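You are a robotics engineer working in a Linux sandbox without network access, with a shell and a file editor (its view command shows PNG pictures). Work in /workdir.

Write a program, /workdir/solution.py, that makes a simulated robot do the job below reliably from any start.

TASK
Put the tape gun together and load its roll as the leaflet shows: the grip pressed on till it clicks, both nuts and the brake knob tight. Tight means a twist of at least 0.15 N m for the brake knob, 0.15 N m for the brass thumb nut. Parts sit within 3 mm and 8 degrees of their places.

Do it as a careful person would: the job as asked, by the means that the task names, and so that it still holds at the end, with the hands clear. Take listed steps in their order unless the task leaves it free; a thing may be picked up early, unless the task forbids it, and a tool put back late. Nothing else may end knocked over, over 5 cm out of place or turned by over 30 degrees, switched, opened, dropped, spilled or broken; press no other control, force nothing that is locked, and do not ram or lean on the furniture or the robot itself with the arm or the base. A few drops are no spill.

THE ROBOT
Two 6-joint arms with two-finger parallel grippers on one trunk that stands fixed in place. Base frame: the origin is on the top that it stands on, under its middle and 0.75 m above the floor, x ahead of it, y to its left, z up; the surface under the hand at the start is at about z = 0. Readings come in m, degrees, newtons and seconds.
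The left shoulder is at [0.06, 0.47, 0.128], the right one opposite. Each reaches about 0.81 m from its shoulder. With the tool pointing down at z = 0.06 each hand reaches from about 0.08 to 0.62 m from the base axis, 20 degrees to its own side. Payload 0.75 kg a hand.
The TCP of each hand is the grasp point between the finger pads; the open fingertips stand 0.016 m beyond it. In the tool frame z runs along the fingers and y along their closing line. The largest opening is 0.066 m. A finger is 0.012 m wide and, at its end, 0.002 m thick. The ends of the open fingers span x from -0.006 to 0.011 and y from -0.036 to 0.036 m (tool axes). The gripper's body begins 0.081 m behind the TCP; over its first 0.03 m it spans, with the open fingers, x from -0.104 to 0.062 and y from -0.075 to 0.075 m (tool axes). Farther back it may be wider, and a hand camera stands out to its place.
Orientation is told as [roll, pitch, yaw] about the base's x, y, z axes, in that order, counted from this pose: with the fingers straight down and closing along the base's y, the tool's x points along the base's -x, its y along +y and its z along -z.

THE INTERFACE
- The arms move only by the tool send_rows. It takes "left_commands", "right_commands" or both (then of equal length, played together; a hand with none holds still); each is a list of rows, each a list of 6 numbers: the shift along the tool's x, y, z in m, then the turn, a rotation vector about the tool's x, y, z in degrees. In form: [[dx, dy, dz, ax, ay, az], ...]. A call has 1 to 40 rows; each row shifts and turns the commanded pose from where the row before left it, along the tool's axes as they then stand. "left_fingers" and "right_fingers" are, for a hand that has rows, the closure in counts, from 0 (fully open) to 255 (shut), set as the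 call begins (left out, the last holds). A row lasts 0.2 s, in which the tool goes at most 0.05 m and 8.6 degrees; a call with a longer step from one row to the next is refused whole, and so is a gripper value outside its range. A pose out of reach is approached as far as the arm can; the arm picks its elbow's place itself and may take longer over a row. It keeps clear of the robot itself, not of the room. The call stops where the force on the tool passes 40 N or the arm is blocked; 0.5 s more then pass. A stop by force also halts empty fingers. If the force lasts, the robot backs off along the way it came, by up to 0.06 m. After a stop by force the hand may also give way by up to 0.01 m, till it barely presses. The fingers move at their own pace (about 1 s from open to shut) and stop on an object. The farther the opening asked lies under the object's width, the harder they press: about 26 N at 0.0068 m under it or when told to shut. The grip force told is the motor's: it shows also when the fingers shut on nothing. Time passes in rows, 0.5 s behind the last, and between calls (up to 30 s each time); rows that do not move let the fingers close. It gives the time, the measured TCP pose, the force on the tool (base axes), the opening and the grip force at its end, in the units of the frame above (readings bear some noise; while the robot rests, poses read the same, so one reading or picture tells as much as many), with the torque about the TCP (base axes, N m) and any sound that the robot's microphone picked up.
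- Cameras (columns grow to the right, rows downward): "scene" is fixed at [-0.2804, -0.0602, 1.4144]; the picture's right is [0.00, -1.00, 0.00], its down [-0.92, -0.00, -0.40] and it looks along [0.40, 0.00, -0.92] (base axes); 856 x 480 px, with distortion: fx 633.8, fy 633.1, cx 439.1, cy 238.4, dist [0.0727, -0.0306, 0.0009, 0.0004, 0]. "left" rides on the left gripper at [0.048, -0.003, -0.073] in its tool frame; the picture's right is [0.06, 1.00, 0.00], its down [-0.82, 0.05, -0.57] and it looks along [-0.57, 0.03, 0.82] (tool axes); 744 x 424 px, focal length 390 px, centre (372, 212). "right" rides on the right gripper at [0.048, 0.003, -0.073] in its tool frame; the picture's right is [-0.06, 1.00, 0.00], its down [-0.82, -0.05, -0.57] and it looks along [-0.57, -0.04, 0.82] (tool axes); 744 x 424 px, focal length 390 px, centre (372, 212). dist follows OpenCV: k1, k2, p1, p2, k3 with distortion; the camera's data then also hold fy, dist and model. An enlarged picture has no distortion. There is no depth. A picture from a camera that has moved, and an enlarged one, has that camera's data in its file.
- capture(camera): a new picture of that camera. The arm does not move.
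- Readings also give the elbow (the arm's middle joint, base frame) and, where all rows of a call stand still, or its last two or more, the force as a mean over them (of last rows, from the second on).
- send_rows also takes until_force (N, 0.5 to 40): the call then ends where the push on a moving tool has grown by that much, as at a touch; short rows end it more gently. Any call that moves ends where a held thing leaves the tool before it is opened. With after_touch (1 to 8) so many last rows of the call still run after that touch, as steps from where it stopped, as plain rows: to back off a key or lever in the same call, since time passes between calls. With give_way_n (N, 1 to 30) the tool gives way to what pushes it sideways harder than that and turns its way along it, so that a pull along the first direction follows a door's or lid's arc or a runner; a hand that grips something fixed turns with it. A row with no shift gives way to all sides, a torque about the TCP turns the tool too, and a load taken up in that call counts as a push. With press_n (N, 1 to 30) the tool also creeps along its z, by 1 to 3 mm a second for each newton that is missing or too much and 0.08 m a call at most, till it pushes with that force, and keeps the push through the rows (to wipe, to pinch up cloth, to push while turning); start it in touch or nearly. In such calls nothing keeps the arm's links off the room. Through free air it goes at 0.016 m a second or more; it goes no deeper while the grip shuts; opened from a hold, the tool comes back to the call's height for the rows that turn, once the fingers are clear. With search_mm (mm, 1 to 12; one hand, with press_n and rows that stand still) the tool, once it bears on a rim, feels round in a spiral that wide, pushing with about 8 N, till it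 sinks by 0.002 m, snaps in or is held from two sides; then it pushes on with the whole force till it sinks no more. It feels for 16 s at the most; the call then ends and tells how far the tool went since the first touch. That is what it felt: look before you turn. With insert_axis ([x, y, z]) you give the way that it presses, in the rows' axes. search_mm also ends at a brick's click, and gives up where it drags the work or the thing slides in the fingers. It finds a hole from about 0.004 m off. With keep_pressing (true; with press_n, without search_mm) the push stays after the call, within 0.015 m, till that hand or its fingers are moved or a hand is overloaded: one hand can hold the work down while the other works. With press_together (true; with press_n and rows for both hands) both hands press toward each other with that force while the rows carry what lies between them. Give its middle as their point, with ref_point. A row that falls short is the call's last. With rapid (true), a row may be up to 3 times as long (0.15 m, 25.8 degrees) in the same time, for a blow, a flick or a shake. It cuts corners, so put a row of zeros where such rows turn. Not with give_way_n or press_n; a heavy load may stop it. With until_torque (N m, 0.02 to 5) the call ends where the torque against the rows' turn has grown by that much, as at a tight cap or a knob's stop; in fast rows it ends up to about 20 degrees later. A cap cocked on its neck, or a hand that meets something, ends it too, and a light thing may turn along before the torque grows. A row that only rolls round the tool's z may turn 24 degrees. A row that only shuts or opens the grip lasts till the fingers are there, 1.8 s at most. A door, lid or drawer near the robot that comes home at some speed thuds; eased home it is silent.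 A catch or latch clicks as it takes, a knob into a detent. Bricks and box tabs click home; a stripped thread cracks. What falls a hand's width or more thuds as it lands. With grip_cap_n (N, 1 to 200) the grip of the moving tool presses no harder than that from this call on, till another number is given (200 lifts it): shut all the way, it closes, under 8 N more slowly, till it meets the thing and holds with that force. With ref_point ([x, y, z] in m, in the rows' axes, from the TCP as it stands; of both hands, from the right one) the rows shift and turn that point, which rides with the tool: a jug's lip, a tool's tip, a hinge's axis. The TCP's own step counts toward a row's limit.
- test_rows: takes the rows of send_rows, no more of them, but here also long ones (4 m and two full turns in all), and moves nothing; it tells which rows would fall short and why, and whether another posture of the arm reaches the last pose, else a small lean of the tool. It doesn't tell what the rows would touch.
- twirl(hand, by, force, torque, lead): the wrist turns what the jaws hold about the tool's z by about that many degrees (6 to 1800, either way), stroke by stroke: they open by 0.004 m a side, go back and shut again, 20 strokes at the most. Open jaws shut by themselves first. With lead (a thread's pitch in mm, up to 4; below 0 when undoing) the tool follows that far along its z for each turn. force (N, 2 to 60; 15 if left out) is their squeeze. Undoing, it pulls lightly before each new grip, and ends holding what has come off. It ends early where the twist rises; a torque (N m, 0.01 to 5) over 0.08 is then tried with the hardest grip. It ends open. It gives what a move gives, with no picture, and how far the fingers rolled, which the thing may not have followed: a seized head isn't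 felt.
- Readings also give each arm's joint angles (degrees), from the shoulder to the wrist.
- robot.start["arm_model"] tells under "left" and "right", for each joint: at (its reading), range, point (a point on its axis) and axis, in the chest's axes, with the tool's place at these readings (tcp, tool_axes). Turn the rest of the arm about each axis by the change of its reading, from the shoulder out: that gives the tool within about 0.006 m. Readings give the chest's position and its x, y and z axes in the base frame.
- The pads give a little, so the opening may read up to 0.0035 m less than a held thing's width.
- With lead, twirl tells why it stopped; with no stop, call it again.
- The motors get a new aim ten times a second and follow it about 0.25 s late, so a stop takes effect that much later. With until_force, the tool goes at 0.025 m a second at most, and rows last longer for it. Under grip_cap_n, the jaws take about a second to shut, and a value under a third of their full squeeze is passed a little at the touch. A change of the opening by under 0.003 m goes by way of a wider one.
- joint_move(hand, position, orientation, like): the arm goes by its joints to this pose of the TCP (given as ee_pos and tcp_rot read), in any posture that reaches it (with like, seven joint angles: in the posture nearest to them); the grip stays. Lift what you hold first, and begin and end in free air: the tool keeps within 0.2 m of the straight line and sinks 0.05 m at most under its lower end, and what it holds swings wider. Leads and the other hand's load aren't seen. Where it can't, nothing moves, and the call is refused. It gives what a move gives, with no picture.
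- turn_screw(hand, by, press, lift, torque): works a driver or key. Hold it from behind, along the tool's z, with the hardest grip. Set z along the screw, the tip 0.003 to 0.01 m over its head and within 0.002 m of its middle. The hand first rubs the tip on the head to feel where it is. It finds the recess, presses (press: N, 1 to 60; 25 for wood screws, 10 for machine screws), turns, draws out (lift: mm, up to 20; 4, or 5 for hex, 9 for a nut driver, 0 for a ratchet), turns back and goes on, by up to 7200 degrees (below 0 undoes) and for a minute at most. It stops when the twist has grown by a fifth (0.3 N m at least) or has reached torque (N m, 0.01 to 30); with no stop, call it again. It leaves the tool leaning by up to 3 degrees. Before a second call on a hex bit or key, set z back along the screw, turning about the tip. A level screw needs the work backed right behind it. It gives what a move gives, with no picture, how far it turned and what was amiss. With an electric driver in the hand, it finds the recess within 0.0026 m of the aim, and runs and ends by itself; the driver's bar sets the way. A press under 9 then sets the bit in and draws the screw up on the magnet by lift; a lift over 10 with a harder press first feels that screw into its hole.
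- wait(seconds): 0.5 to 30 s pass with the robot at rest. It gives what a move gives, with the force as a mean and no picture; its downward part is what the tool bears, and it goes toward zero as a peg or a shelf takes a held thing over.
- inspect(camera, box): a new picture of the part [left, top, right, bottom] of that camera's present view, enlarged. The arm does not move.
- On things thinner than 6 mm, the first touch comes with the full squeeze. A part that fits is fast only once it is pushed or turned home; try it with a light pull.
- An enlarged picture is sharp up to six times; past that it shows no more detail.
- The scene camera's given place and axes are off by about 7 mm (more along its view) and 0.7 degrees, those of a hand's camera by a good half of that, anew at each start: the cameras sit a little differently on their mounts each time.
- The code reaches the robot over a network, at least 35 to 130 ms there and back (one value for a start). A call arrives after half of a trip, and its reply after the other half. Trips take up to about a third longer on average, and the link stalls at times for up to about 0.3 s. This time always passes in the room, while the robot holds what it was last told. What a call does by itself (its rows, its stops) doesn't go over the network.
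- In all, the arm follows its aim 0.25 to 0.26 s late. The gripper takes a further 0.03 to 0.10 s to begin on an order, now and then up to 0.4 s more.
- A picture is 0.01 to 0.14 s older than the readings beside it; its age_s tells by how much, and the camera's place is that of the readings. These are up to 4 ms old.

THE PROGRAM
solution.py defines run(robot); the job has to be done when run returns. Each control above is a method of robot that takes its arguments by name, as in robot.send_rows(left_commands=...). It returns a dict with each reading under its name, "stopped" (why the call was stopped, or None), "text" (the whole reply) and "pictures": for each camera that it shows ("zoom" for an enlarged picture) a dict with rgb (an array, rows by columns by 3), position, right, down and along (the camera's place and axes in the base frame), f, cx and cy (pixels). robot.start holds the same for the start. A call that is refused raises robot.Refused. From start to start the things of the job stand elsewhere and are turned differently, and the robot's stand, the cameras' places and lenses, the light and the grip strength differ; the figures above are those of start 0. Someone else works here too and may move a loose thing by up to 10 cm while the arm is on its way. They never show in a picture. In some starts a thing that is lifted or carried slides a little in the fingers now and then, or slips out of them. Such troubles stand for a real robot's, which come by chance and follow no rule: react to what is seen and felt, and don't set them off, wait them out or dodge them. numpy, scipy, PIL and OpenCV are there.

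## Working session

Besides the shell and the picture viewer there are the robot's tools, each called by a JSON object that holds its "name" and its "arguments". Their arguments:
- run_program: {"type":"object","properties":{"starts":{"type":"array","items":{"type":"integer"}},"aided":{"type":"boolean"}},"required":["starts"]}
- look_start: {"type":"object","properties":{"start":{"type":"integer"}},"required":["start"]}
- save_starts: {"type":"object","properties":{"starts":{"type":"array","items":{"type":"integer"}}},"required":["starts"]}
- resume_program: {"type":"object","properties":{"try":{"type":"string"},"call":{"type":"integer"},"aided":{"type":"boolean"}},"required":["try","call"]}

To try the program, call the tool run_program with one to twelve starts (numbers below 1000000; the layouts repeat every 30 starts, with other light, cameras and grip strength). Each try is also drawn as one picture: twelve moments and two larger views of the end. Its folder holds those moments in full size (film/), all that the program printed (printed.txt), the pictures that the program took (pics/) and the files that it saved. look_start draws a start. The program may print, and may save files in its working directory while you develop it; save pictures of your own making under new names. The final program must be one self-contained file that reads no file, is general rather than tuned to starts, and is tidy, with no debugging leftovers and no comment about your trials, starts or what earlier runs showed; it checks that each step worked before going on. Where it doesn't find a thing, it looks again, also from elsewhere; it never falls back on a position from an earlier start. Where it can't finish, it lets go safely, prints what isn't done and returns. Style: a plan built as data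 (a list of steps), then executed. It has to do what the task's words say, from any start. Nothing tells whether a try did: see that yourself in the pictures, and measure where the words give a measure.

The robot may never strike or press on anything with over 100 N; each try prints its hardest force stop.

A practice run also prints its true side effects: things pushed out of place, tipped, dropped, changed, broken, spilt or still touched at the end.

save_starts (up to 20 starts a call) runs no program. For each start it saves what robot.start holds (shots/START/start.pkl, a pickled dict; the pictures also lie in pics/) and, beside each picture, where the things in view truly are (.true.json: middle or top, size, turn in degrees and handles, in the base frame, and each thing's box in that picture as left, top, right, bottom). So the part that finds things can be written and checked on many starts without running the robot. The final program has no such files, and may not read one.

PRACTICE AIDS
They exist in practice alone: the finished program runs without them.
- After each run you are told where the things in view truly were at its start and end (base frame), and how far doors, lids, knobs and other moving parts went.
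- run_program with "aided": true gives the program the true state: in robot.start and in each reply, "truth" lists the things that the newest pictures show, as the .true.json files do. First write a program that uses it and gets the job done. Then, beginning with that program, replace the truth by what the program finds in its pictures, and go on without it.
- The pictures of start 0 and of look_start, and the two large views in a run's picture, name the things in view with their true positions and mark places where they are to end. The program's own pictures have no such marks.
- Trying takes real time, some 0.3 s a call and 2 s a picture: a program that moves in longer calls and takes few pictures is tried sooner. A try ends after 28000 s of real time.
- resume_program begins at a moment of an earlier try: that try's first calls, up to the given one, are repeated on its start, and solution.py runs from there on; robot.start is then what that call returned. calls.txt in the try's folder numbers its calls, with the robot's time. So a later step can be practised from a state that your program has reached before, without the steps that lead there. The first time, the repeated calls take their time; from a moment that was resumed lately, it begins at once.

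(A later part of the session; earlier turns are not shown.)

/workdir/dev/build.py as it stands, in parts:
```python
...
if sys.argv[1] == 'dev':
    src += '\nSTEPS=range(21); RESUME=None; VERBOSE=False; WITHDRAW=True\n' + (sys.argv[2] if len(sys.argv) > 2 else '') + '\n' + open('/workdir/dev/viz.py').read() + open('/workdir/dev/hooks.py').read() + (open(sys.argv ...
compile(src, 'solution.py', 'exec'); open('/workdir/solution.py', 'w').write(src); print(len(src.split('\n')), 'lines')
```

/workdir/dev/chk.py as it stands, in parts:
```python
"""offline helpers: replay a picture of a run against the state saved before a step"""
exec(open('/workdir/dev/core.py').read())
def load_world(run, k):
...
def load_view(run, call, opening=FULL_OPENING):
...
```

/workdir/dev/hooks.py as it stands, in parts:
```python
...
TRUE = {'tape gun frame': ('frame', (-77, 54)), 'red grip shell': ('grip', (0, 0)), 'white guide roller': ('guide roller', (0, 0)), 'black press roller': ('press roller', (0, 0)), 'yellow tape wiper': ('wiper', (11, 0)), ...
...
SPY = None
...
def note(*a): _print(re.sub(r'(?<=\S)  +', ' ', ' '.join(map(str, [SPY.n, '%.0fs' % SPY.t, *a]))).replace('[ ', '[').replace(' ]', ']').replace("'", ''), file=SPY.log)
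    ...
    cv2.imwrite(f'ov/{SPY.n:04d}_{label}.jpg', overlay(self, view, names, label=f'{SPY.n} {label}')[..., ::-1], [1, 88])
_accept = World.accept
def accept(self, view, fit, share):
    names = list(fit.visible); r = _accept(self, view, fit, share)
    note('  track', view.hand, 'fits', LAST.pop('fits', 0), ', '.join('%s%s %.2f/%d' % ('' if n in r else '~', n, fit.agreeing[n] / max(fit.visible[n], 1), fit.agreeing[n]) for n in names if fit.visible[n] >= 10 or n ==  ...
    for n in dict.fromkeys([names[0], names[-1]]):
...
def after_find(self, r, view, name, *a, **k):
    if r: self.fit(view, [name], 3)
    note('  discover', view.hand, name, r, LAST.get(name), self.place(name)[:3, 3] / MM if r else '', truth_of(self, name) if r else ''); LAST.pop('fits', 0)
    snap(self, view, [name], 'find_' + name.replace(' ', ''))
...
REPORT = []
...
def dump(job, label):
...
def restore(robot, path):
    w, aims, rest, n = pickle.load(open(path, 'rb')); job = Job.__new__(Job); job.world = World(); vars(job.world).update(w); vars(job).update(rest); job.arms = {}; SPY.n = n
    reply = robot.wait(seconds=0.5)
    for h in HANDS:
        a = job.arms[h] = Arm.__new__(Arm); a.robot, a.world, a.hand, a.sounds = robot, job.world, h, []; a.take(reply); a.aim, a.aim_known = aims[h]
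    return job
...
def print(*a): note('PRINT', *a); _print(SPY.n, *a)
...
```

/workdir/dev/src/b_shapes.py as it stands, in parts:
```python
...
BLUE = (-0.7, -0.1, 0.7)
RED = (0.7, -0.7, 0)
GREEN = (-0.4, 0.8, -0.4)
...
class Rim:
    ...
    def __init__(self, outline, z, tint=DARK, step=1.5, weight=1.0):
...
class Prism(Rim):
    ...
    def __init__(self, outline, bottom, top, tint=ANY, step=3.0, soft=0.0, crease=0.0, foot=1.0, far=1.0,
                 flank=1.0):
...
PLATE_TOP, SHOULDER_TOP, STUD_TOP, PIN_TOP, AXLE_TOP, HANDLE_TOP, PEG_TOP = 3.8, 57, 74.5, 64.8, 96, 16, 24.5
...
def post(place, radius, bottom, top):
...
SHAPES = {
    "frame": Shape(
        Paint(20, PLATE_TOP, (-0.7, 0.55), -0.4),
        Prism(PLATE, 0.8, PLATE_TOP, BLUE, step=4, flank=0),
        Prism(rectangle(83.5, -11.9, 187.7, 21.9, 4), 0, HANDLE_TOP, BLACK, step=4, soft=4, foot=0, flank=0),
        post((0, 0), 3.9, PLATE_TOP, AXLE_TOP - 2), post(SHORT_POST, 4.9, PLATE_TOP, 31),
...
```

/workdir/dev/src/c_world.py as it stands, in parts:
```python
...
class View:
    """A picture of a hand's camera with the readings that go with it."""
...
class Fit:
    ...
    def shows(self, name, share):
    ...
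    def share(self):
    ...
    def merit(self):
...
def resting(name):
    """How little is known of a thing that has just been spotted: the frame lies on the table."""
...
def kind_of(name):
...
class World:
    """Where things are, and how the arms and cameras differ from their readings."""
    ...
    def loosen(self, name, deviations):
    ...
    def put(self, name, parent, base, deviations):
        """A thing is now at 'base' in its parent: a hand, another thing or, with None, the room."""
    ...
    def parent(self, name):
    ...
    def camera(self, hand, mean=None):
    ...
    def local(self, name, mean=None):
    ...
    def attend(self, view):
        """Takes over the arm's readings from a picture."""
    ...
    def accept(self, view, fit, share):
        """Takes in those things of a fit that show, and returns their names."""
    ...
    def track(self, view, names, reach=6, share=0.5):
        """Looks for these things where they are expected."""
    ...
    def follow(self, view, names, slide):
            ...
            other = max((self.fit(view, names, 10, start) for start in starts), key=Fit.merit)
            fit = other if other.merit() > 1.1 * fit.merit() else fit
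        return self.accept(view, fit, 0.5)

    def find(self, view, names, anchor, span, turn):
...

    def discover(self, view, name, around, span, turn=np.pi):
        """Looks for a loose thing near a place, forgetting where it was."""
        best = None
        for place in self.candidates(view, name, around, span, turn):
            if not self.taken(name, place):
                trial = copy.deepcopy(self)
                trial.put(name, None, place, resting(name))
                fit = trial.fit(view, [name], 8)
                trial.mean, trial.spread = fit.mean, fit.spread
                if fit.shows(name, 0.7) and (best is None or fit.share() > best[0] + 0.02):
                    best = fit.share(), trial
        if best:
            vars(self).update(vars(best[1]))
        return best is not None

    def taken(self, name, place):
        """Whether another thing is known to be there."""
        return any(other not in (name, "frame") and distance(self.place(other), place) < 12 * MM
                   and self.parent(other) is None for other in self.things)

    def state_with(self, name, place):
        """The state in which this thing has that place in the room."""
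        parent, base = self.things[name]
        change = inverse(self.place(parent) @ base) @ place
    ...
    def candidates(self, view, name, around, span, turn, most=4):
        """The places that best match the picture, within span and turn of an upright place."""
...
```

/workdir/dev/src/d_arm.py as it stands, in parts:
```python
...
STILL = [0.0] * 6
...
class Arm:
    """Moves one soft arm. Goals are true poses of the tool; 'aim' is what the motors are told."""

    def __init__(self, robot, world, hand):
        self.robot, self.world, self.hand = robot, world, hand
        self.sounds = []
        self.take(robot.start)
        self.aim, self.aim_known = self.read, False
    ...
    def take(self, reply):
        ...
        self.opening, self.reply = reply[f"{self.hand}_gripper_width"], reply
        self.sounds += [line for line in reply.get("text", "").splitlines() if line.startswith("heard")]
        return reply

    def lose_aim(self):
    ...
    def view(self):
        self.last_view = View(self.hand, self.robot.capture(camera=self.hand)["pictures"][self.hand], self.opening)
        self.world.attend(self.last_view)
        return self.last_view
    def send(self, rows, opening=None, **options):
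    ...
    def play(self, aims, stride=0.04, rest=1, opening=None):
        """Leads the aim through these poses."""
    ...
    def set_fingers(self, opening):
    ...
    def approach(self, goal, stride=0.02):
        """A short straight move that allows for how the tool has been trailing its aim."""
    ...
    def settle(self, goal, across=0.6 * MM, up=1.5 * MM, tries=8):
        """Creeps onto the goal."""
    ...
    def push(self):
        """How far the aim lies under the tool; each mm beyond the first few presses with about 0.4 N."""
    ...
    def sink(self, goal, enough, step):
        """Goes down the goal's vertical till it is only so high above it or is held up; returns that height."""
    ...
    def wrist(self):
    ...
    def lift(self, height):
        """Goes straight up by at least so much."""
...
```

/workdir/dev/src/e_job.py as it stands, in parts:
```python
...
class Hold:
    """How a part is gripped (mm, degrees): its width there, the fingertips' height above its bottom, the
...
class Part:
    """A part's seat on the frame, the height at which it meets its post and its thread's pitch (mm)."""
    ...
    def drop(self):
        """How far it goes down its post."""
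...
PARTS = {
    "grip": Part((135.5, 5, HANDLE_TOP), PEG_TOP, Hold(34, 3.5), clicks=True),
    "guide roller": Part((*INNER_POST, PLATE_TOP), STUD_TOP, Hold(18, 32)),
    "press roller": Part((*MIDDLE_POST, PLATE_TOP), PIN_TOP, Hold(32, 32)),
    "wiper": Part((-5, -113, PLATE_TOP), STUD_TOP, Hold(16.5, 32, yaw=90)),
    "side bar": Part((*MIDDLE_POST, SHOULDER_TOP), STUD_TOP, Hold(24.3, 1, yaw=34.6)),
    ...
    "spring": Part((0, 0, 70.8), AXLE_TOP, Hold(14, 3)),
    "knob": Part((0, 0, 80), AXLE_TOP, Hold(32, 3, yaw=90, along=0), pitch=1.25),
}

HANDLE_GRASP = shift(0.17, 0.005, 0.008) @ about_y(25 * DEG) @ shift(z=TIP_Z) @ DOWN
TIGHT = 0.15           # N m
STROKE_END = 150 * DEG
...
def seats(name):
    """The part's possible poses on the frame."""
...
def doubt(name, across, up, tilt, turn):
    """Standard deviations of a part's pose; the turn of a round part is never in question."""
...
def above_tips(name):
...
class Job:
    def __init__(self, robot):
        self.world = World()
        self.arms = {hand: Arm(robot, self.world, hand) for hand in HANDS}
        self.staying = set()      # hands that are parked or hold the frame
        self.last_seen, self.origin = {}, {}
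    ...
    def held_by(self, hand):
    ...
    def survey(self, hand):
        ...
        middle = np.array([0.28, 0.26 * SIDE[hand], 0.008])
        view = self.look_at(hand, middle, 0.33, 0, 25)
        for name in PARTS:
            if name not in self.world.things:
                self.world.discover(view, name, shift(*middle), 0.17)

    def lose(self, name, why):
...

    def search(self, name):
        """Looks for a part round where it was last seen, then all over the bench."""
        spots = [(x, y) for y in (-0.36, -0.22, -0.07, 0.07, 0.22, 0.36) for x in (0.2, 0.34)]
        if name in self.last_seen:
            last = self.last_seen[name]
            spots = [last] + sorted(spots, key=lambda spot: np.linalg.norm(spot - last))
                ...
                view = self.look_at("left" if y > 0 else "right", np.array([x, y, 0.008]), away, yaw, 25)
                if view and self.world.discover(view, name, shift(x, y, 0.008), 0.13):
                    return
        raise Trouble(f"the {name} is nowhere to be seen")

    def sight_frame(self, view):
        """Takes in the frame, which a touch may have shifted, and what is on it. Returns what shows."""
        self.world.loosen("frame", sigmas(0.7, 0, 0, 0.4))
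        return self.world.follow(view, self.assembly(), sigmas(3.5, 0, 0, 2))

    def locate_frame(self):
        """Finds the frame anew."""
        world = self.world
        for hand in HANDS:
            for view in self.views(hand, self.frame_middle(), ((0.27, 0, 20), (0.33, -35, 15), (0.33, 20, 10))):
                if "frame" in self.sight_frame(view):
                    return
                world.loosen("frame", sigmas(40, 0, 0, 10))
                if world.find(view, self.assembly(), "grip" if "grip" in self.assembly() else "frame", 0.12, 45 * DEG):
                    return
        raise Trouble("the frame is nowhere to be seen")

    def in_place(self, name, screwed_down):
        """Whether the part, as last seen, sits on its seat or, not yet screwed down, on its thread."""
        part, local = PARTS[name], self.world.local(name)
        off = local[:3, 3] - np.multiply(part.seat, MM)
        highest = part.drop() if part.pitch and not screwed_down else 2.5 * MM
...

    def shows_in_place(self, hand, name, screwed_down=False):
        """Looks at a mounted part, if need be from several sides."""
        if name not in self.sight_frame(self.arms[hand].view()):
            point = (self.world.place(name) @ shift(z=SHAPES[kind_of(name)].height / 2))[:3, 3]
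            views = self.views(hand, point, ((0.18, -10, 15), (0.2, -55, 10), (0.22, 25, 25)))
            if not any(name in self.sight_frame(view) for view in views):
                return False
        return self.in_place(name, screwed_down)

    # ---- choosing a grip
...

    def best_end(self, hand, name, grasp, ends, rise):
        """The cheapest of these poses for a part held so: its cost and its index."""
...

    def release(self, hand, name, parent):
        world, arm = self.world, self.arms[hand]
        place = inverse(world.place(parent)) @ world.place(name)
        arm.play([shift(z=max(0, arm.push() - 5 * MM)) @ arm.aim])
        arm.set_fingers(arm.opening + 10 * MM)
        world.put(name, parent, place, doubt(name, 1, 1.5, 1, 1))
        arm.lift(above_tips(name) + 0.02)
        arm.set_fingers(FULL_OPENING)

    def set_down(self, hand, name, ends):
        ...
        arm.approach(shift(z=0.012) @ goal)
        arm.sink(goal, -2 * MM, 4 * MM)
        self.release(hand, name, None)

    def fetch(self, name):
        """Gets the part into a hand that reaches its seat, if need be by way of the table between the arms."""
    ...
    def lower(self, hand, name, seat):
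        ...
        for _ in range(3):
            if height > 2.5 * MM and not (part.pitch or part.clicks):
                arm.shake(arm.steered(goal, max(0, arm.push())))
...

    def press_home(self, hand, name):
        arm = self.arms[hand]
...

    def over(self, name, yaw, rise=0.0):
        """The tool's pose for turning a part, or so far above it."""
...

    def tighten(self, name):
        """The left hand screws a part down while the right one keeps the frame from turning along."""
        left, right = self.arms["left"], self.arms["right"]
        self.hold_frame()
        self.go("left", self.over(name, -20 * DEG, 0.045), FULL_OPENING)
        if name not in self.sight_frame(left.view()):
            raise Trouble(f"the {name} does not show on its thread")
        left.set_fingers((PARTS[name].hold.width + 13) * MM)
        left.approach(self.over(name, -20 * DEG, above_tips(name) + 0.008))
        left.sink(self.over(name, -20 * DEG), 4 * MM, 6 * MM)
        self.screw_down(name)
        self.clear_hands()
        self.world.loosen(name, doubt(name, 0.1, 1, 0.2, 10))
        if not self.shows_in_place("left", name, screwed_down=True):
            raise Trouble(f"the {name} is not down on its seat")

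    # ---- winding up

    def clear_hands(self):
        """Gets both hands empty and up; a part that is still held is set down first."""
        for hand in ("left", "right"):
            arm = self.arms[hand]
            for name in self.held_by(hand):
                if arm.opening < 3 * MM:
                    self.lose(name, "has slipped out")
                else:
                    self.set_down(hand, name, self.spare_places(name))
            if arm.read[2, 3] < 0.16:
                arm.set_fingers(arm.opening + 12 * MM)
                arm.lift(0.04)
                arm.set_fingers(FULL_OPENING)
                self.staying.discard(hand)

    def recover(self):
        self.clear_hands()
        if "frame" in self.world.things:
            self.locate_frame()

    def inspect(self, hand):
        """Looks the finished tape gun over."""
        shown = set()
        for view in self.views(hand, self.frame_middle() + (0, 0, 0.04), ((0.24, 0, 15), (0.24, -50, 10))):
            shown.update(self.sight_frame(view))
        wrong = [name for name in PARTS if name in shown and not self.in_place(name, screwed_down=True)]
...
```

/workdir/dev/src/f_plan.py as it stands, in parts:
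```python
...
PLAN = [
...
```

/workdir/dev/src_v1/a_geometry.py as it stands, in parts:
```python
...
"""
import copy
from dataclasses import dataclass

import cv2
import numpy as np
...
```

View /tmp/s.png

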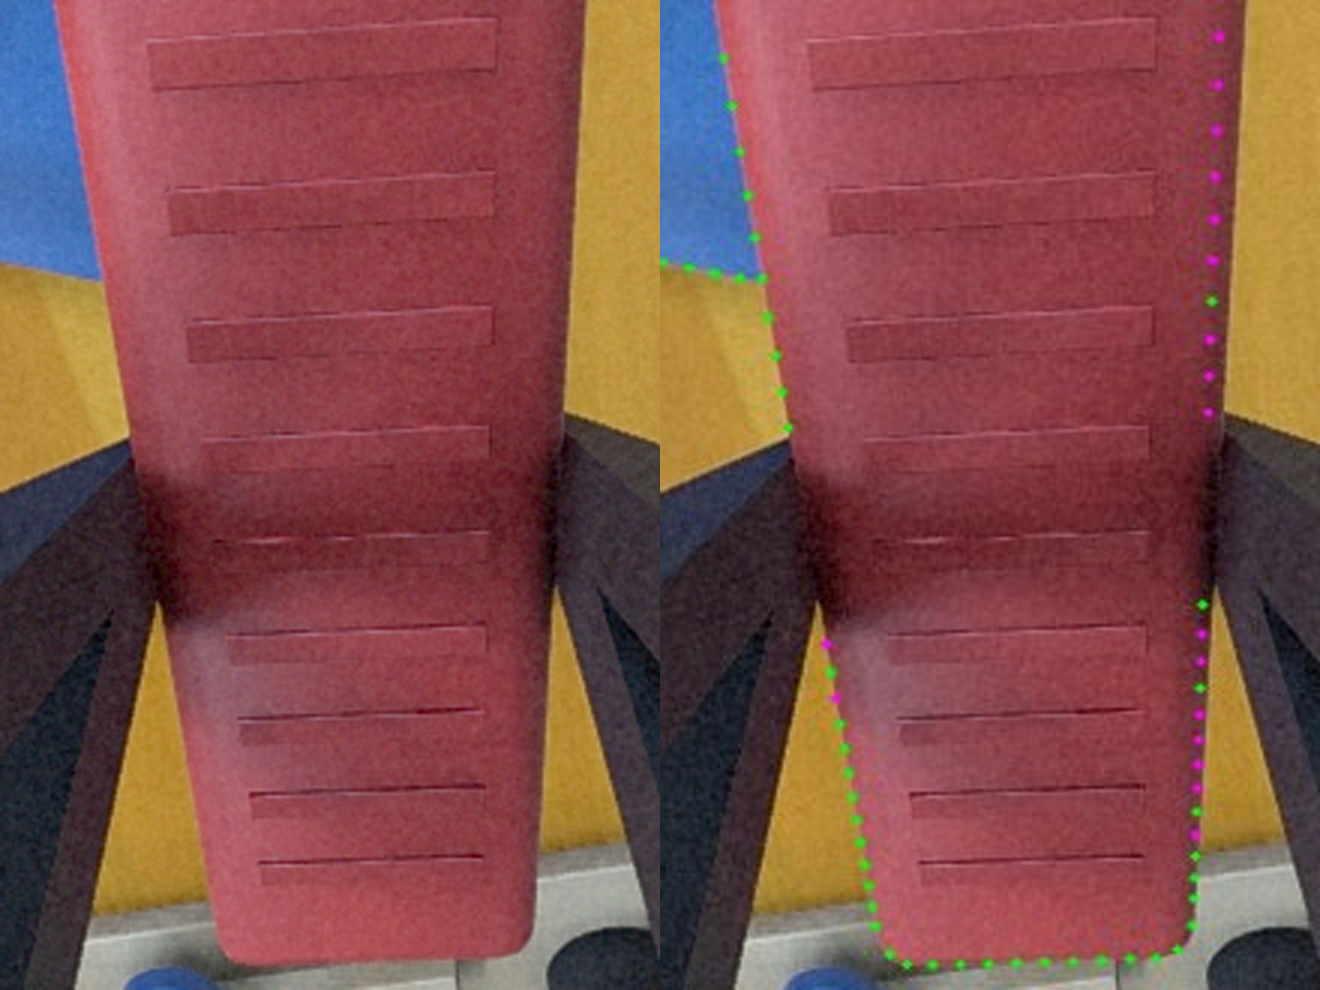

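```bash
cd /workdir; cp -r dev/src dev/src_v2; python3 - <<'E'
def sub(path, *pairs):
    s=open(path).read()
    for a,b in pairs:
        assert s.count(a)==1, (s.count(a), a)
        s=s.replace(a,b)
    open(path,'w').write(s)
sub('dev/src/b_shapes.py', ("RED = (0.7, -0.7, 0)","RED = (0.4, -0.9, 0.15)"))
sub('dev/src/c_world.py',
 ("""            fit = other if other.merit() > 1.1 * fit.merit() else fit
        return self.accept(view, fit, 0.5)
""","""            fit = other if other.merit() > 1.2 * fit.merit() and other.share() > 0.7 else fit
        return self.accept(view, fit, 0.5) if fit.share() > 0.55 else []
"""))
sub('dev/src/d_arm.py',
 ("""    def __init__(self, robot, world, hand):
        self.robot, self.world, self.hand = robot, world, hand
        self.sounds = []
""","""    def __init__(self, robot, world, hand, sounds):
        self.robot, self.world, self.hand, self.sounds = robot, world, hand, sounds
"""),
 ("""        self.sounds += [line for line in reply.get("text", "").splitlines() if line.startswith("heard")]
        return reply
""","""        return self.listen(reply)

    def listen(self, reply):
        for line in reply.get("text", "").splitlines():
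            if line.startswith("heard"):
                self.sounds += re.findall(r"\\w+", line)
        return reply
"""),
 ("""        self.last_view = View(self.hand, self.robot.capture(camera=self.hand)["pictures"][self.hand], self.opening)
""","""        picture = self.listen(self.robot.capture(camera=self.hand))["pictures"][self.hand]
        self.last_view = View(self.hand, picture, self.opening)
"""))
sub('dev/src/a_geometry.py', ("import copy\n","import copy\nimport re\n"))
sub('dev/src/e_job.py',
 ("Hold(34, 3.5), clicks=True)","Hold(34, 3.5, spot=(22, 0)), clicks=True)"),
 ("Part((0, 0, 80), AXLE_TOP","Part((0, 0, 83), AXLE_TOP"),
 ("""HANDLE_GRASP = shift(0.17, 0.005, 0.008) @ about_y(25 * DEG) @ shift(z=TIP_Z) @ DOWN
""","""# One finger stands beside the handle's end as a stop. It leans off the grip, which a side push unlatches.
STOP_OPENING = 0.047
HANDLE_STOP = (shift(0.172, -0.0125, 0.007) @ motion([0, 0, 0, 6 * DEG, 0, 0]) @ about_y(25 * DEG)
               @ shift(y=STOP_OPENING / 2, z=TIP_Z) @ DOWN)
GRIP_TOP = shift(0.1355, 0.005, 0.032 + TIP_Z) @ DOWN @ shift(x=-TIP_X)
"""),
 ("""        self.world = World()
        self.arms = {hand: Arm(robot, self.world, hand) for hand in HANDS}
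""","""        self.world, self.sounds = World(), []
        self.arms = {hand: Arm(robot, self.world, hand, self.sounds) for hand in HANDS}
"""),
 ('''    def search(self, name):
        """Looks for a part round where it was last seen, then all over the bench."""
        spots =''','''    def search(self, name):
        """Looks for a part on its post, round where it was last seen, then all over the bench."""
        if name in self.origin and self.search_post(name):
            return
        spots ='''),
 ("""                if view and self.world.discover(view, name, shift(x, y, 0.008), 0.13):
                    return
        raise Trouble(f"the {name} is nowhere to be seen")
""",'''                if view and self.world.discover(view, name, shift(x, y, 0.008), 0.13):
                    return self.update_bench(view)
        raise Trouble(f"the {name} is nowhere to be seen")

    def search_post(self, name):
        """Looks from several sides whether a part is anywhere along its post."""
        world, seat = self.world, seats(name)[0]
        point = (world.place("frame") @ seat @ shift(z=SHAPES[kind_of(name)].height / 2))[:3, 3]
        for view in self.views("left", point, ((0.18, -10, 15), (0.2, -55, 10), (0.22, 25, 25))):
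            self.sight_frame(view)
            for height in np.arange(0, PARTS[name].drop(), 4 * MM):
                world.put(name, "frame", shift(z=height) @ seat, doubt(name, 0.6, 2, 1, 20 if PARTS[name].pitch else 2))
                if world.track(view, [name], share=0.7):
                    return True
            del world.things[name]
        return False

    def update_bench(self, view):
        """Finds anew those loose parts in a picture that are not where they were."""
        world = self.world
        for name in [name for name in PARTS if name in world.things and world.parent(name) is None]:
            fit = world.fit(view, [name])
            if fit.visible[name] > 25 and not fit.shows(name, 0.5):
                world.discover(view, name, levelled(world.place(name)), 0.12)
'''),
 ("""        for hand in HANDS:
            for view in self.views(hand, self.frame_middle(), ((0.27""","""        for hand in [hand for hand in HANDS if not self.held_by(hand)]:
            for view in self.views(hand, self.frame_middle(), ((0.27"""),
 ('''    def shows_in_place(self, hand, name, screwed_down=False):
        """Looks at a mounted part, if need be from several sides."""
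        if name not in self.sight_frame(self.arms[hand].view()):
            point = (self.world.place(name) @ shift(z=SHAPES[kind_of(name)].height / 2))[:3, 3]
            views = self.views(hand, point, ((0.18, -10, 15), (0.2, -55, 10), (0.22, 25, 25)))
            if not any(name in self.sight_frame(view) for view in views):
                return False
        return self.in_place(name, screwed_down)
''','''    def check(self, hand, name, screwed_down=False):
        """Sees that a mounted part is in place, if need be from several sides."""
        point = (self.world.place(name) @ shift(z=SHAPES[kind_of(name)].height / 2))[:3, 3]
        views = chain([self.arms[hand].view()], self.views(hand, point, CLOSE_VIEWS))
        shown = False
        for view in views:
            if name in self.sight_frame(view):
                shown = True
                if self.in_place(name, screwed_down):
                    return
        raise Trouble(f"the {name} is off its seat") if shown else self.lose(name, "does not show on the frame")
'''),
 ("""self.views("left", point, ((0.18, -10, 15), (0.2, -55, 10), (0.22, 25, 25))):""","""self.views("left", point, CLOSE_VIEWS):"""),
 ("TIGHT = 0.15 ","CLOSE_VIEWS = (0.18, -10, 15), (0.2, -55, 10), (0.22, 25, 25)\nTIGHT = 0.15 "),
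 ("""        if name not in self.world.things:
            self.search(name)
        ends, rise""","""        ends, rise"""),
 ('''    def release(self, hand, name, parent):
        world, arm = self.world, self.arms[hand]
        place = inverse(world.place(parent)) @ world.place(name)
        arm.play([shift(z=max(0, arm.push() - 5 * MM)) @ arm.aim])
        arm.set_fingers(arm.opening + 10 * MM)
        world.put(name, parent, place, doubt(name, 1, 1.5, 1, 1))
        arm.lift(above_tips(name) + 0.02)
''','''    def release(self, hand, name):
        arm = self.arms[hand]
        arm.play([shift(z=max(0, arm.push() - 5 * MM)) @ arm.aim])
        arm.set_fingers(arm.opening + 10 * MM)
        arm.lift(above_tips(name) + 0.02)
'''),
 ("""        arm.sink(goal, -2 * MM, 4 * MM)
        self.release(hand, name, None)
""","""        arm.sink(goal, -2 * MM, 4 * MM)
        self.world.put(name, None, levelled(self.world.place(name)), doubt(name, 1, 1.5, 1, 1))
        self.release(hand, name)
"""),
 ("""            if height > 2.5 * MM and not (part.pitch or part.clicks):""","""            if height > 2.5 * MM and not part.pitch:"""))
s=open('dev/src/e_job.py').read()
a=s.index("    def press_home("); b=s.index("    def over(")
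s=s[:a]+'''    def latched(self):
        return [sound for sound in self.sounds if sound in ("snap", "click", "pop")][-1:] not in ([], ["pop"])

    def press_grip(self):
        """Presses on the grip with the fingertips, unless it has clicked and not come loose since."""
        if self.latched():
            return
        arm = self.arms["right"]
        self.go("right", shift(z=0.04) @ self.world.place("frame") @ GRIP_TOP, FULL_OPENING)
        if "grip" not in self.sight_frame(arm.view()):
            raise Trouble("the grip does not show on the handle")
        top = self.world.place("frame") @ GRIP_TOP
        arm.set_fingers(10 * MM)
        arm.approach(shift(z=0.015) @ top)
        arm.sink(top, -2 * MM, 3 * MM)
        for force in (15, 25):
            if not self.latched():
                arm.send([STILL] * 8, press_n=force)
                arm.lose_aim()
        arm.lift(0.035)
        arm.set_fingers(FULL_OPENING)
        if not self.latched():
            raise Trouble("the grip does not click")

    def mount(self, name):
        """Takes a part to its seat and lets go; one with a thread is only started on it. Returns the hand."""
        world, part = self.world, PARTS[name]
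        hand = self.fetch(name)
        arm, ends = self.arms[hand], [world.place("frame") @ seat for seat in seats(name)]
        seat = seats(name)[self.best_end(hand, name, inverse(world.local(name)), ends, part.drop() + 0.015)[1]]
        self.thread_on(hand, name, seat)
        height, held = self.lower(hand, name, seat), world.local(name)
        turn = STROKE_END - arm.wrist() if part.pitch else 0
        world.put(name, "frame", shift(z=height if part.pitch else 0) @ seat @ about_z(-turn), doubt(name, 0.6, 2, 1, 3))
        if turn:
            arm.play([arm.aim @ held @ about_z(-angle) @ inverse(held) for angle in np.arange(0, turn, 7.5 * DEG)])
        self.release(hand, name)
        return hand

    def fit(self, name):
        if name not in self.world.things:
            self.search(name)
        hand = "left" if name in self.assembly() and self.in_place(name, screwed_down=False) else self.mount(name)
        if PARTS[name].clicks and not self.latched():
            self.press_grip()
            hand = "right"
        self.check(hand, name)

    # ---- tightening

    def stop_frame(self):
        """The right hand stands a finger beside the handle, so that the frame cannot turn along."""
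        arm = self.arms["right"]

        def goal(rise=0.0):
            return shift(z=rise) @ self.world.place("frame") @ HANDLE_STOP

        self.go("right", goal(0.06), STOP_OPENING + 0.012)
        if not self.sight_frame(arm.view()):
            raise Trouble("the frame is not where it was")
        arm.approach(goal(0.03))
        if arm.sink(goal(), 6 * MM, 8 * MM) > 6 * MM:
            raise Trouble("the fingers do not get down beside the handle")
        self.sight_frame(arm.view())
        arm.settle(goal(), across=1 * MM, up=1.5 * MM)
        arm.set_fingers(STOP_OPENING)
        self.staying.add("right")

'''+s[b:]
a=s.index("    def tighten("); b=s.index("    def inspect(")
s=s[:a]+'''    def tighten(self, name):
        """The left hand screws a part down while the right one keeps the frame from turning along."""
        arm = self.arms["left"]
        if name not in self.assembly():
            self.fit(name)
        self.stop_frame()
        self.go("left", self.over(name, -20 * DEG, 0.045), FULL_OPENING)
        if name not in self.sight_frame(arm.view()):
            raise self.lose(name, "does not show on its thread")
        arm.set_fingers((PARTS[name].hold.width + 13) * MM)
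        arm.approach(self.over(name, -20 * DEG, above_tips(name) + 0.008))
        arm.sink(self.over(name, -20 * DEG), 4 * MM, 6 * MM)
        self.screw_down(name)
        self.raise_hands()
        self.world.loosen(name, doubt(name, 0.1, 1, 0.2, 10))
        self.check("left", name, screwed_down=True)

    # ---- winding up

    def raise_hands(self):
        """Opens and lifts each hand that carries nothing."""
        for hand in ("left", "right"):
            arm = self.arms[hand]
            arm.send([STILL] * 3)
            for name in self.held_by(hand):
                if arm.opening < 3 * MM:
                    self.lose(name, "has slipped out")
            if not self.held_by(hand) and arm.read[2, 3] < 0.16:
                arm.set_fingers(arm.opening + 12 * MM)
                arm.lift(0.04)
                arm.set_fingers(FULL_OPENING)
                self.staying.discard(hand)

    def unload(self):
        for hand in HANDS:
            for name in self.held_by(hand):
                self.set_down(hand, name, self.spare_places(name))

    def recover(self):
        self.raise_hands()
        if "frame" in self.world.things:
            self.locate_frame()
        self.unload()

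'''+s[b:]
s=s.replace('''        """Looks the finished tape gun over."""
        shown = set()
''','''        """Looks the finished tape gun over."""
        self.press_grip()
        shown = set()
''').replace('''        self.clear_hands()
        for hand in HANDS:
            self.park(hand)''','''        self.raise_hands()
        self.unload()
        for hand in HANDS:
            self.park(hand)''')
open('dev/src/e_job.py','w').write(s)
sub('dev/src/a_geometry.py', ("from dataclasses import dataclass\n","from dataclasses import dataclass\nfrom itertools import chain\n"))
sub('dev/hooks.py', ("robot, job.world, h, []; a.take","robot, job.world, h, job.sounds; a.take"), ("vars(job).update(rest);","job.sounds = ['snap']; vars(job).update(rest);"),
 ("    names = list(fit.visible); r = _accept(self, view, fit, share)\n","    names = list(fit.visible); r = _accept(self, view, fit, share); record(self, view, r)\n"),
 ("_accept = World.accept\n","""def record(world, view, names):
    with open('rec.pkl', 'ab') as f: pickle.dump((SPY.n, view.hand, view.opening, list(names), {k: v for k, v in vars(world).items() if k != 'spread'}, [t for t in SPY.truth or [] if t['name'] in TRUE]), f)
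_accept = World.accept
"""),
 ("    if r: self.fit(view, [name], 3)\n","    if r: self.fit(view, [name], 3); record(self, view, [name])\n"))
E
grep -n "clear_hands\|shows_in_place\|hold_frame\|HANDLE_GRASP\|sounds" dev/src/*.py; cat runs/017*/log.txt | grep -E "track (left|right) fits [0-9]+ ~?frame" | python3 -c "
import sys,re
o=[]
for l in sys.stdin:
    p=[(float(a),int(b)) for a,b in re.findall(r'(\d\.\d+)/(\d+)',l) if float(a)>0]
    if p: o.append((sum(b for a,b in p)/max(1,sum(b/a for a,b in p)),l.strip()[:170]))
o.sort(); print(len(o)); [print('%.2f'%a,b) for a,b in o[:12]]"
```

```text
dev/src/d_arm.py:11:    def __init__(self, robot, world, hand, sounds):
dev/src/d_arm.py:12:        self.robot, self.world, self.hand, self.sounds = robot, world, hand, sounds
dev/src/d_arm.py:26:                self.sounds += re.findall(r"\w+", line)
dev/src/e_job.py:89:        self.world, self.sounds = World(), []
dev/src/e_job.py:90:        self.arms = {hand: Arm(robot, self.world, hand, self.sounds) for hand in HANDS}
dev/src/e_job.py:437:        return [sound for sound in self.sounds if sound in ("snap", "click", "pop")][-1:] not in ([], ["pop"])
468
0.62 9 28s track right fits 2 frame 0.62/143
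0.71 646 1037s track left fits 9 ~frame 0.00/0, wiper 0.72/36, side bar 0.73/28, second nut 0.68/42
0.75 654 1056s track left fits 9 ~frame 0.00/0, ~press roller 0.58/12, wiper 0.73/36, side bar 0.71/39, second nut 0.85/53
0.76 624 970s track left fits 9 ~frame 0.00/0, wiper 0.69/34, side bar 0.74/27, second nut 0.82/51
0.77 641 1021s track left fits 9 ~frame 0.00/0, wiper 0.75/37, side bar 0.72/27, second nut 0.81/50
0.77 631 989s track left fits 9 ~frame 0.00/0, wiper 0.73/39, side bar 0.74/30, second nut 0.82/51
0.79 636 1005s track left fits 9 ~frame 0.00/0, wiper 0.75/41, side bar 0.75/31, second nut 0.85/53
0.80 515 804s track left fits 9 ~frame 0.00/0, wiper 0.93/41, ~side bar 0.54/14, second nut 0.81/50
0.80 600 1008s track left fits 9 ~frame 1.00/2, wiper 0.93/51, side bar 0.60/18, second nut 0.77/48
0.80 306 447s track right fits 2 frame 0.97/52, grip 1.00/23, ~side bar 0.45/17
0.81 575 938s track left fits 2 ~frame 1.00/2, wiper 0.94/53, side bar 0.53/16, second nut 0.81/50
0.81 543 877s track left fits 2 ~frame 0.00/0, wiper 0.95/40, ~side bar 0.56/14, second nut 0.81/50
```

```bash
cd /workdir; cat > dev/sub.py <<'E'
def sub(path, *pairs):
    path='/workdir/dev/'+path; s=open(path).read()
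    for a,b in pairs:
        assert s.count(a)==1, (s.count(a), a)
        s=s.replace(a,b)
    open(path,'w').write(s)
def between(path, first, last, new):
    path='/workdir/dev/'+path; s=open(path).read(); assert s.count(first)==1,(s.count(first),first)
    a=s.index(first); b=s.index(last,a+1) if last else len(s); open(path,'w').write(s[:a]+new+s[b:])
E
python3 - <<'E'
import sys; sys.path.insert(0,'/workdir/dev'); from sub import *
between('src/c_world.py','    def discover(','    def state_with(','''    def discover(self, view, name, around, span, turn=np.pi):
        """Looks for a loose thing near a place, forgetting where it was."""
        best = None
        for place in self.candidates(view, name, around, span, turn):
            trial = copy.deepcopy(self)
            trial.put(name, None, place, resting(name))
            fit = trial.fit(view, [name], 8)
            trial.mean, trial.spread = fit.mean, fit.spread
            if fit.shows(name, 0.7) and not trial.taken(view, name) and (best is None or fit.share() > best[0] + 0.02):
                best = fit.share(), trial
        if best:
            vars(self).update(vars(best[1]))
        return best is not None

    def taken(self, view, name):
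        """Whether a part's top is seen just where that of another is known to be."""
        back = inverse(self.camera(view.hand))
        tops = {other: (back @ self.place(other) @ shift(z=SHAPES[kind_of(other)].height))[:3, 3] for other in self.things}
        ray = tops.pop(name)
        return any(np.linalg.norm(np.cross(ray, top)) < 8 * MM * np.linalg.norm(ray)
                   for other, top in tops.items() if other != "frame")

''')
between('src/e_job.py','    def update_bench(','    def sight_frame(','')
sub('src/e_job.py',("""                if view and self.world.discover(view, name, shift(x, y, 0.008), 0.13):
                    return self.update_bench(view)
""","""                if view:
                    self.scan(view, shift(x, y, 0.008), 0.14)
                if name in self.world.things:
                    return
"""),
("""        view = self.look_at(hand, middle, 0.33, 0, 25)
        for name in PARTS:
            if name not in self.world.things:
                self.world.discover(view, name, shift(*middle), 0.17)
""",'''        self.scan(self.look_at(hand, middle, 0.33, 0, 25), shift(*middle), 0.17)

    def scan(self, view, around, span):
        """Forgets the loose parts that a picture fails to show, and looks in it for all that are missing."""
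        world = self.world
        for name in [name for name in PARTS if name in world.things and world.parent(name) is None]:
            if distance(world.place(name), around) < span:
                fit = world.fit(view, [name], 8)
                if fit.visible[name] > 25 and not fit.shows(name, 0.5):
                    self.lose(name, "has been moved")
        for name in PARTS:
            if name not in world.things:
                world.discover(view, name, around, span)
'''),
("if height > 2.5 * MM and not part.pitch:","if height > 2.5 * MM and not (part.pitch or part.clicks):"))
E
cat > /tmp/b.py <<'E'
exec(open('/workdir/dev/chk.py').read())
import re
for run in ('017_start24','017_start1','017_start5','017_start15'):
    L=open(f'/workdir/runs/{run}/log.txt').read()
    for k,hand in ((1,'right'),(3,'left')):
        part=L.split(f'STEP {k} ')[1].split('STEP')[0]; call=int(re.search(r'(\d+) \S+ discover',part)[1])
        old={m[1]:m[2] for m in re.finditer(r'discover \w+ (.*?) True (\S+)',part)}
        j=Job.__new__(Job); j.world=w=load_world(run,k); j.last_seen={}; v=load_view(run,call); w.attend(v); before=set(w.things); t=time.time()
        j.scan(v,shift(.28,.26*SIDE[hand],.008),.17)
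        print(run,hand,'%.0fs'%(time.time()-t),[(n,'%.2f'%w.fit(v,[n],3).share(),old.pop(n,None),round(w.place(n)[2,3]/MM)) for n in w.things if n not in before],'MISSING',old)
E
python3 /tmp/b.py | tr -d "'"
```

```text
017_start24 right 10s [(grip, 0.99, 1.00/71, 3), (guide roller, 0.99, 0.99/75, 6), (press roller, 1.00, 1.00/98, 5), (wiper, 0.95, 0.95/145, 8), (side bar, 0.99, 0.99/134, 14), (first nut, 1.00, 1.00/62, 3), (second nut, 1.00, 1.00/62, 5), (spring, 0.77, 0.78/57, 5), (knob, 0.99, 0.99/69, 8)] MISSING {}
017_start24 left 1s [(washer, 0.95, 0.95/56, 11), (hub, 0.99, 0.99/119, 8), (roll, 0.99, 0.99/148, 9), (disc, 1.00, 1.00/82, 6)] MISSING {}
017_start1 right 10s [(grip, 1.00, 1.00/78, 4), (guide roller, 0.98, 0.98/97, 5), (press roller, 0.94, 0.94/93, 2), (wiper, 0.96, 0.96/147, 7), (side bar, 0.93, 0.93/125, 12), (first nut, 1.00, 1.00/62, 0), (second nut, 0.87, 0.87/54, -1), (spring, 0.82, None, 5), (knob, 0.97, 0.97/68, 5)] MISSING {}
017_start1 left 1s [(washer, 0.95, 0.95/56, 8), (hub, 0.98, 0.98/117, 6), (roll, 0.97, 0.97/162, 7), (disc, 1.00, 1.00/64, 6)] MISSING {}
017_start5 right 9s [(grip, 1.00, 1.00/72, 5), (guide roller, 0.99, 0.99/98, 7), (press roller, 0.99, 0.99/98, 5), (wiper, 0.98, 0.98/150, 8), (side bar, 0.95, 0.95/116, 13), (first nut, 1.00, 1.00/62, 2), (second nut, 0.98, 0.98/61, -3), (spring, 0.85, 0.81/59, 5), (knob, 0.97, 0.97/67, 8)] MISSING {}
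017_start5 left 1s [(washer, 0.91, 0.91/53, 8), (hub, 0.99, 0.99/119, 7), (roll, 0.97, 0.97/171, 8), (disc, 1.00, 1.00/65, 7)] MISSING {}
017_start15 right 11s [(grip, 1.00, 1.00/75, 6), (guide roller, 0.97, 0.97/96, 8), (press roller, 0.99, 0.99/98, 2), (wiper, 0.99, 0.99/152, 8), (side bar, 0.89, 0.90/109, 12), (first nut, 0.94, 0.94/58, 2), (second nut, 0.81, 0.81/50, 0), (spring, 0.85, None, 7), (knob, 0.97, 0.97/67, 5)] MISSING {}
017_start15 left 1s [(washer, 0.97, 0.97/57, 10), (hub, 1.00, 1.00/120, 8), (roll, 1.00, 1.00/170, 9), (disc, 1.00, 1.00/47, 5)] MISSING {}
```

```bash
cd /workdir; python3 - <<'E'
import sys; sys.path.insert(0,'/workdir/dev'); from sub import *
sub('src/e_job.py',("Hold(34, 3.5, spot=(22, 0))","Hold(34, 3.5, along=-19)"))
E
echo "import resource; print(resource.getrusage(0).ru_maxrss/1024)" >> /tmp/b.py; sed -i "s/for run in ('017_start24','017_start1','017_start5','017_start15')/for run in ('017_start24',)/" /tmp/b.py; python3 /tmp/b.py | tail -1; python3 dev/build.py dev; python3 -m pyflakes solution.py 2>&1 | head; sed -n '/    def pick/,/    def grips/p' dev/src/e_job.py | head -5
```

```text
234.3046875
1704 lines
python3.13: No module named pyflakes
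    def pick(self, name, hand, turn, grasp):
        world, arm, hold = self.world, self.arms[hand], PARTS[name].hold
        opening, clear = min((hold.width + 12) * MM, FULL_OPENING), above_tips(name)
        world.put(name, None, world.place(name) @ about_z(turn), resting(name))
```

```bash
cd /workdir; cat > dev/x/t1.py <<'E'

def custom(job):
    for k in (10, 11):
        note('STEP', k); print(k, carry_out(job, PLAN[k], (Trouble,)), REPORT, job.sounds)
    job.sounds.append('pop')
    try: job.press_grip()
    except Trouble as t: print(t)
    job.withdraw()
E
python3 dev/build.py dev 'RESUME="/workdir/runs/017_start24/state_10.pkl"' dev/x/t1.py
```

```text
1712 lines
```

{"name": "resume_program", "arguments": {"try": "017_start24", "call": 437, "aided": true}}

```text
start 24: the program ran to its end; ended at 968 s after 190 calls; force stops 0; side effects: none; picture: runs/019_start24/film.png
truly, at the start (base frame, m): tape gun frame middle [0.297, 0.02, 0.048], turned -100.0 degrees; green brake washer middle [0.325, 0.208, 0.018], turned -93.0 degrees; orange roll hub middle [0.201, 0.224, 0.035], turned -93.0 degrees; brown tape roll middle [0.318, 0.334, 0.032], turned -93.0 degrees; white retaining disc middle [0.201, 0.354, 0.013], turned -93.0 degrees; brake spring middle [0.2, -0.336, 0.014], turned -91.0 degrees; black press roller middle [0.375, -0.189, 0.034], turned -91.0 degrees; white guide roller middle [0.374, -0.244, 0.034], turned -91.0 degrees; yellow tape wiper middle [0.365, -0.333, 0.034], turned -91.0 degrees; blue side bar middle [0.301, -0.208, 0.019], turned -91.0 degrees; brake knob middle [0.199, -0.283, 0.016], turned -91.0 degrees; brass thumb nut middle [0.203, -0.176, 0.015], turned -91.0 degrees; brass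 thumb nut middle [0.202, -0.226, 0.015], turned -91.0 degrees; red grip shell middle [0.259, -0.314, 0.016], turned -91.0 degrees; roller board middle [0.286, -0.262, 0.011], turned -91.0 degrees; gashed adapter box lid middle [0.586, 0.049, 0.048], turned to -0.0 degrees (shut 0.0, open 170.0)
truly, at the end (base frame, m): tape gun frame middle [0.306, 0.026, 0.048], turned -105.0 degrees; green brake washer middle [0.325, 0.208, 0.018], turned -93.0 degrees; orange roll hub middle [0.201, 0.224, 0.035], turned -93.0 degrees; brown tape roll middle [0.318, 0.334, 0.032], turned -93.0 degrees; white retaining disc middle [0.201, 0.354, 0.013], turned -93.0 degrees; brake spring middle [0.198, -0.336, 0.014], turned -91.0 degrees; black press roller middle [0.261, 0.077, 0.03], turned -33.0 degrees; white guide roller middle [0.288, 0.033, 0.03], turned -23.0 degrees; yellow tape wiper middle [0.274, 0.131, 0.03], turned -106.0 degrees; blue side bar middle [0.273, 0.079, 0.06], turned -105.0 degrees; brake knob middle [0.197, -0.283, 0.016], turned -91.0 degrees; brass thumb nut middle [0.256, 0.125, 0.075], turned 75.0 degrees; brass thumb nut middle [0.289, 0.033, 0.069], turned -110.0 degrees; red grip shell middle [0.347, -0.045, 0.024], turned -106.0 degrees; reel board middle [0.264, 0.286, 0.012], turned -93.0 degrees; roller board middle [0.285, -0.263, 0.011], turned -91.0 degrees
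truly, parts that move: gashed adapter box lid turns from 0 (shut) to 170 (open) degrees: -0 at the start, -0 to -0 on the way, -0 at the end; free end of the packing tape roll turns from -10 (shut) to 178 (open) degrees: 0 at the start, 0 to 0 on the way, 0 at the end; small flat box lid turns from 0 (shut) to 170 (open) degrees: -0 at the start, -0 to -0 on the way, -0 at the end; flat adapter box lid turns from 0 (shut) to 170 (open) degrees: -0 at the start, -0 to -0 on the way, -0 at the end
533 10 True ['first nut twist 0.25'] ['snap']
601 11 True ['first nut twist 0.25'] ['snap']
619 the grip does not click
```

```bash
cd /workdir; awk '$1>=437 && $1<=535' runs/019_start24/log.txt | grep -E "frame in None|roll [0-9]|SNUG|settle|travel" | cut -c1-120 | awk 'NR<=12 || NR>30' | cut -c1-110; awk '$1>=601' runs/019_start24/log.txt | grep -vE "track|in frame|CAL"| cut -c1-130
```

```text
439 645s travel right [348.3 -87.6 83.9] yaw -99 floor 107 miss [1.9 0.6 0.8]
440 645s frame in None [365.3 90.2 -0.] tiltxy [0. -0.] yaw -98.8 est-true [1.9 0.5 -0.] tilt est 0.0 true 0 y
446 651s frame in None [364.9 90.5 -0.] tiltxy [0. -0.] yaw -98.7 est-true [1.5 0.9 -0.] tilt est 0.0 true 0 y
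447 652s settle miss [-0.1 0.3 -1.3] turn [0.1 -0. 0.3] push -1.4 aside [-1.8 1.7] w 59.0 F [0.1 -0.2 0.9]
449 657s travel left [283.1 27.4 133.5] yaw -20 floor 107 miss [0.7 -2.5 6.1]
450 657s frame in None [366. 90.7 -0.] tiltxy [0. -0.] yaw -98.7 est-true [2.6 1.1 -0.] tilt est 0.0 true 0 ya
457 663s frame in None [365.8 90.5 0.] tiltxy [0. -0.] yaw -98.7 est-true [2.4 0.9 0.] tilt est 0.0 true 0 yaw
458 666s settle miss [-0.3 -0.2 0.2] turn [0.1 -0.1 -0.] push -5.1 aside [1.3 -0.3] w 37.0 F [-1.1 1.7 0.6]
460 675s roll 285 of 285 wrist 150 twist 0.03 F [-1.4 1.1 3.6] w 22.4
462 676s frame in None [366.4 91.2 0.] tiltxy [0. -0.] yaw -98.8 est-true [3. 1.6 0.] tilt est 0.0 true 0 yaw 
465 683s settle miss [-0.1 -0.1 -0.8] turn [-0.4 0.2 -0.4] push -8.4 aside [1.7 -2.1] w 37.4 F [0. 3.5 -0.6]
467 692s roll 285 of 285 wrist 150 twist 0.04 F [0.1 -0.2 3.1] w 22.8
517 806s frame in None [370.7 92.2 0.] tiltxy [0. -0.] yaw -99.7 est-true [2.1 1.8 0.] tilt est 0.0 true 0 yaw
518 807s settle miss [-0.1 0.5 1.5] turn [0.1 0.1 -0.] push -7.8 aside [0.9 -1.1] w 36.9 F [-0.1 -2.5 -0.2]
520 809s roll 3 of 3 wrist -37 twist 0.01 F [0.7 -1.6 -0.3] w 22.6
521 811s roll 3 of 3 wrist -34 twist 0.17 F [-0.4 2.5 0.2] w 22.6
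522 812s roll 3 of 3 wrist -31 twist 0.18 F [1.3 0.8 0.3] w 22.6
523 813s roll 3 of 3 wrist -28 twist 0.23 F [1.5 0.8 -0.2] w 22.6
524 814s roll 3 of 3 wrist -25 twist 0.28 F [1.7 -0.5 0.7] w 22.6
524 814s SNUG first nut net 0.25 friction 0.03
533 824s frame in None [379.9 86.2 0.] tiltxy [0. -0.] yaw -104.7 est-true [2.8 1.8 0.] tilt est 0.0 true 0 ya
535 831s travel left [220. 360. 240.] yaw -0 floor 101 miss [0.9 0. 0.6]
601 924s frame in None [379.9 86.6 0.] tiltxy [0. -0.] yaw -105.1 est-true [2.9 1.2 0.] tilt est 0.0 true 0 yaw -105.0
601 924s PRINT 11 True [first nut twist 0.25] [snap]
602 932s travel left [220. 360. 240.] yaw -0 floor 105 miss [-2.3 2.5 4.5]
603 937s travel right [348.6 -48.4 88.] yaw -105 floor 59 miss [1.2 2.2 5.7]
604 937s frame in None [379.8 85.9 0.] tiltxy [0. -0.] yaw -105.0 est-true [2.7 0.5 0.] tilt est 0.0 true 0 yaw -105.0
605 939s fingers 10.0 -> 10.2 0.0
606 940s approach miss [0.8 -1.4 -2.5] turn [-0.2 -0.1 0.3] push -3.2 aside [2.1 0.1] w 10.2 F [-0.3 2.1 1.5]
613 946s sink miss [-0.3 0.3 -0.4] turn [-0.2 -0.1 -0.2] push 0.7 aside [-1.5 2.4] w 10.3 F [0.7 -0.8 8.8]
618 955s lift 35 z 83.1 push -41.8
619 956s fingers 66.0 -> 65.8 0.1
619 956s PRINT the grip does not click
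622 959s fingers 77.8 -> 65.8 0.0
624 962s lift 40 z 125.5 push -43.4
625 962s fingers 66.0 -> 65.8 0.2
627 968s travel right [220. -360. 240.] yaw -0 floor 59 miss [-0.6 -0.7 8.1]
```

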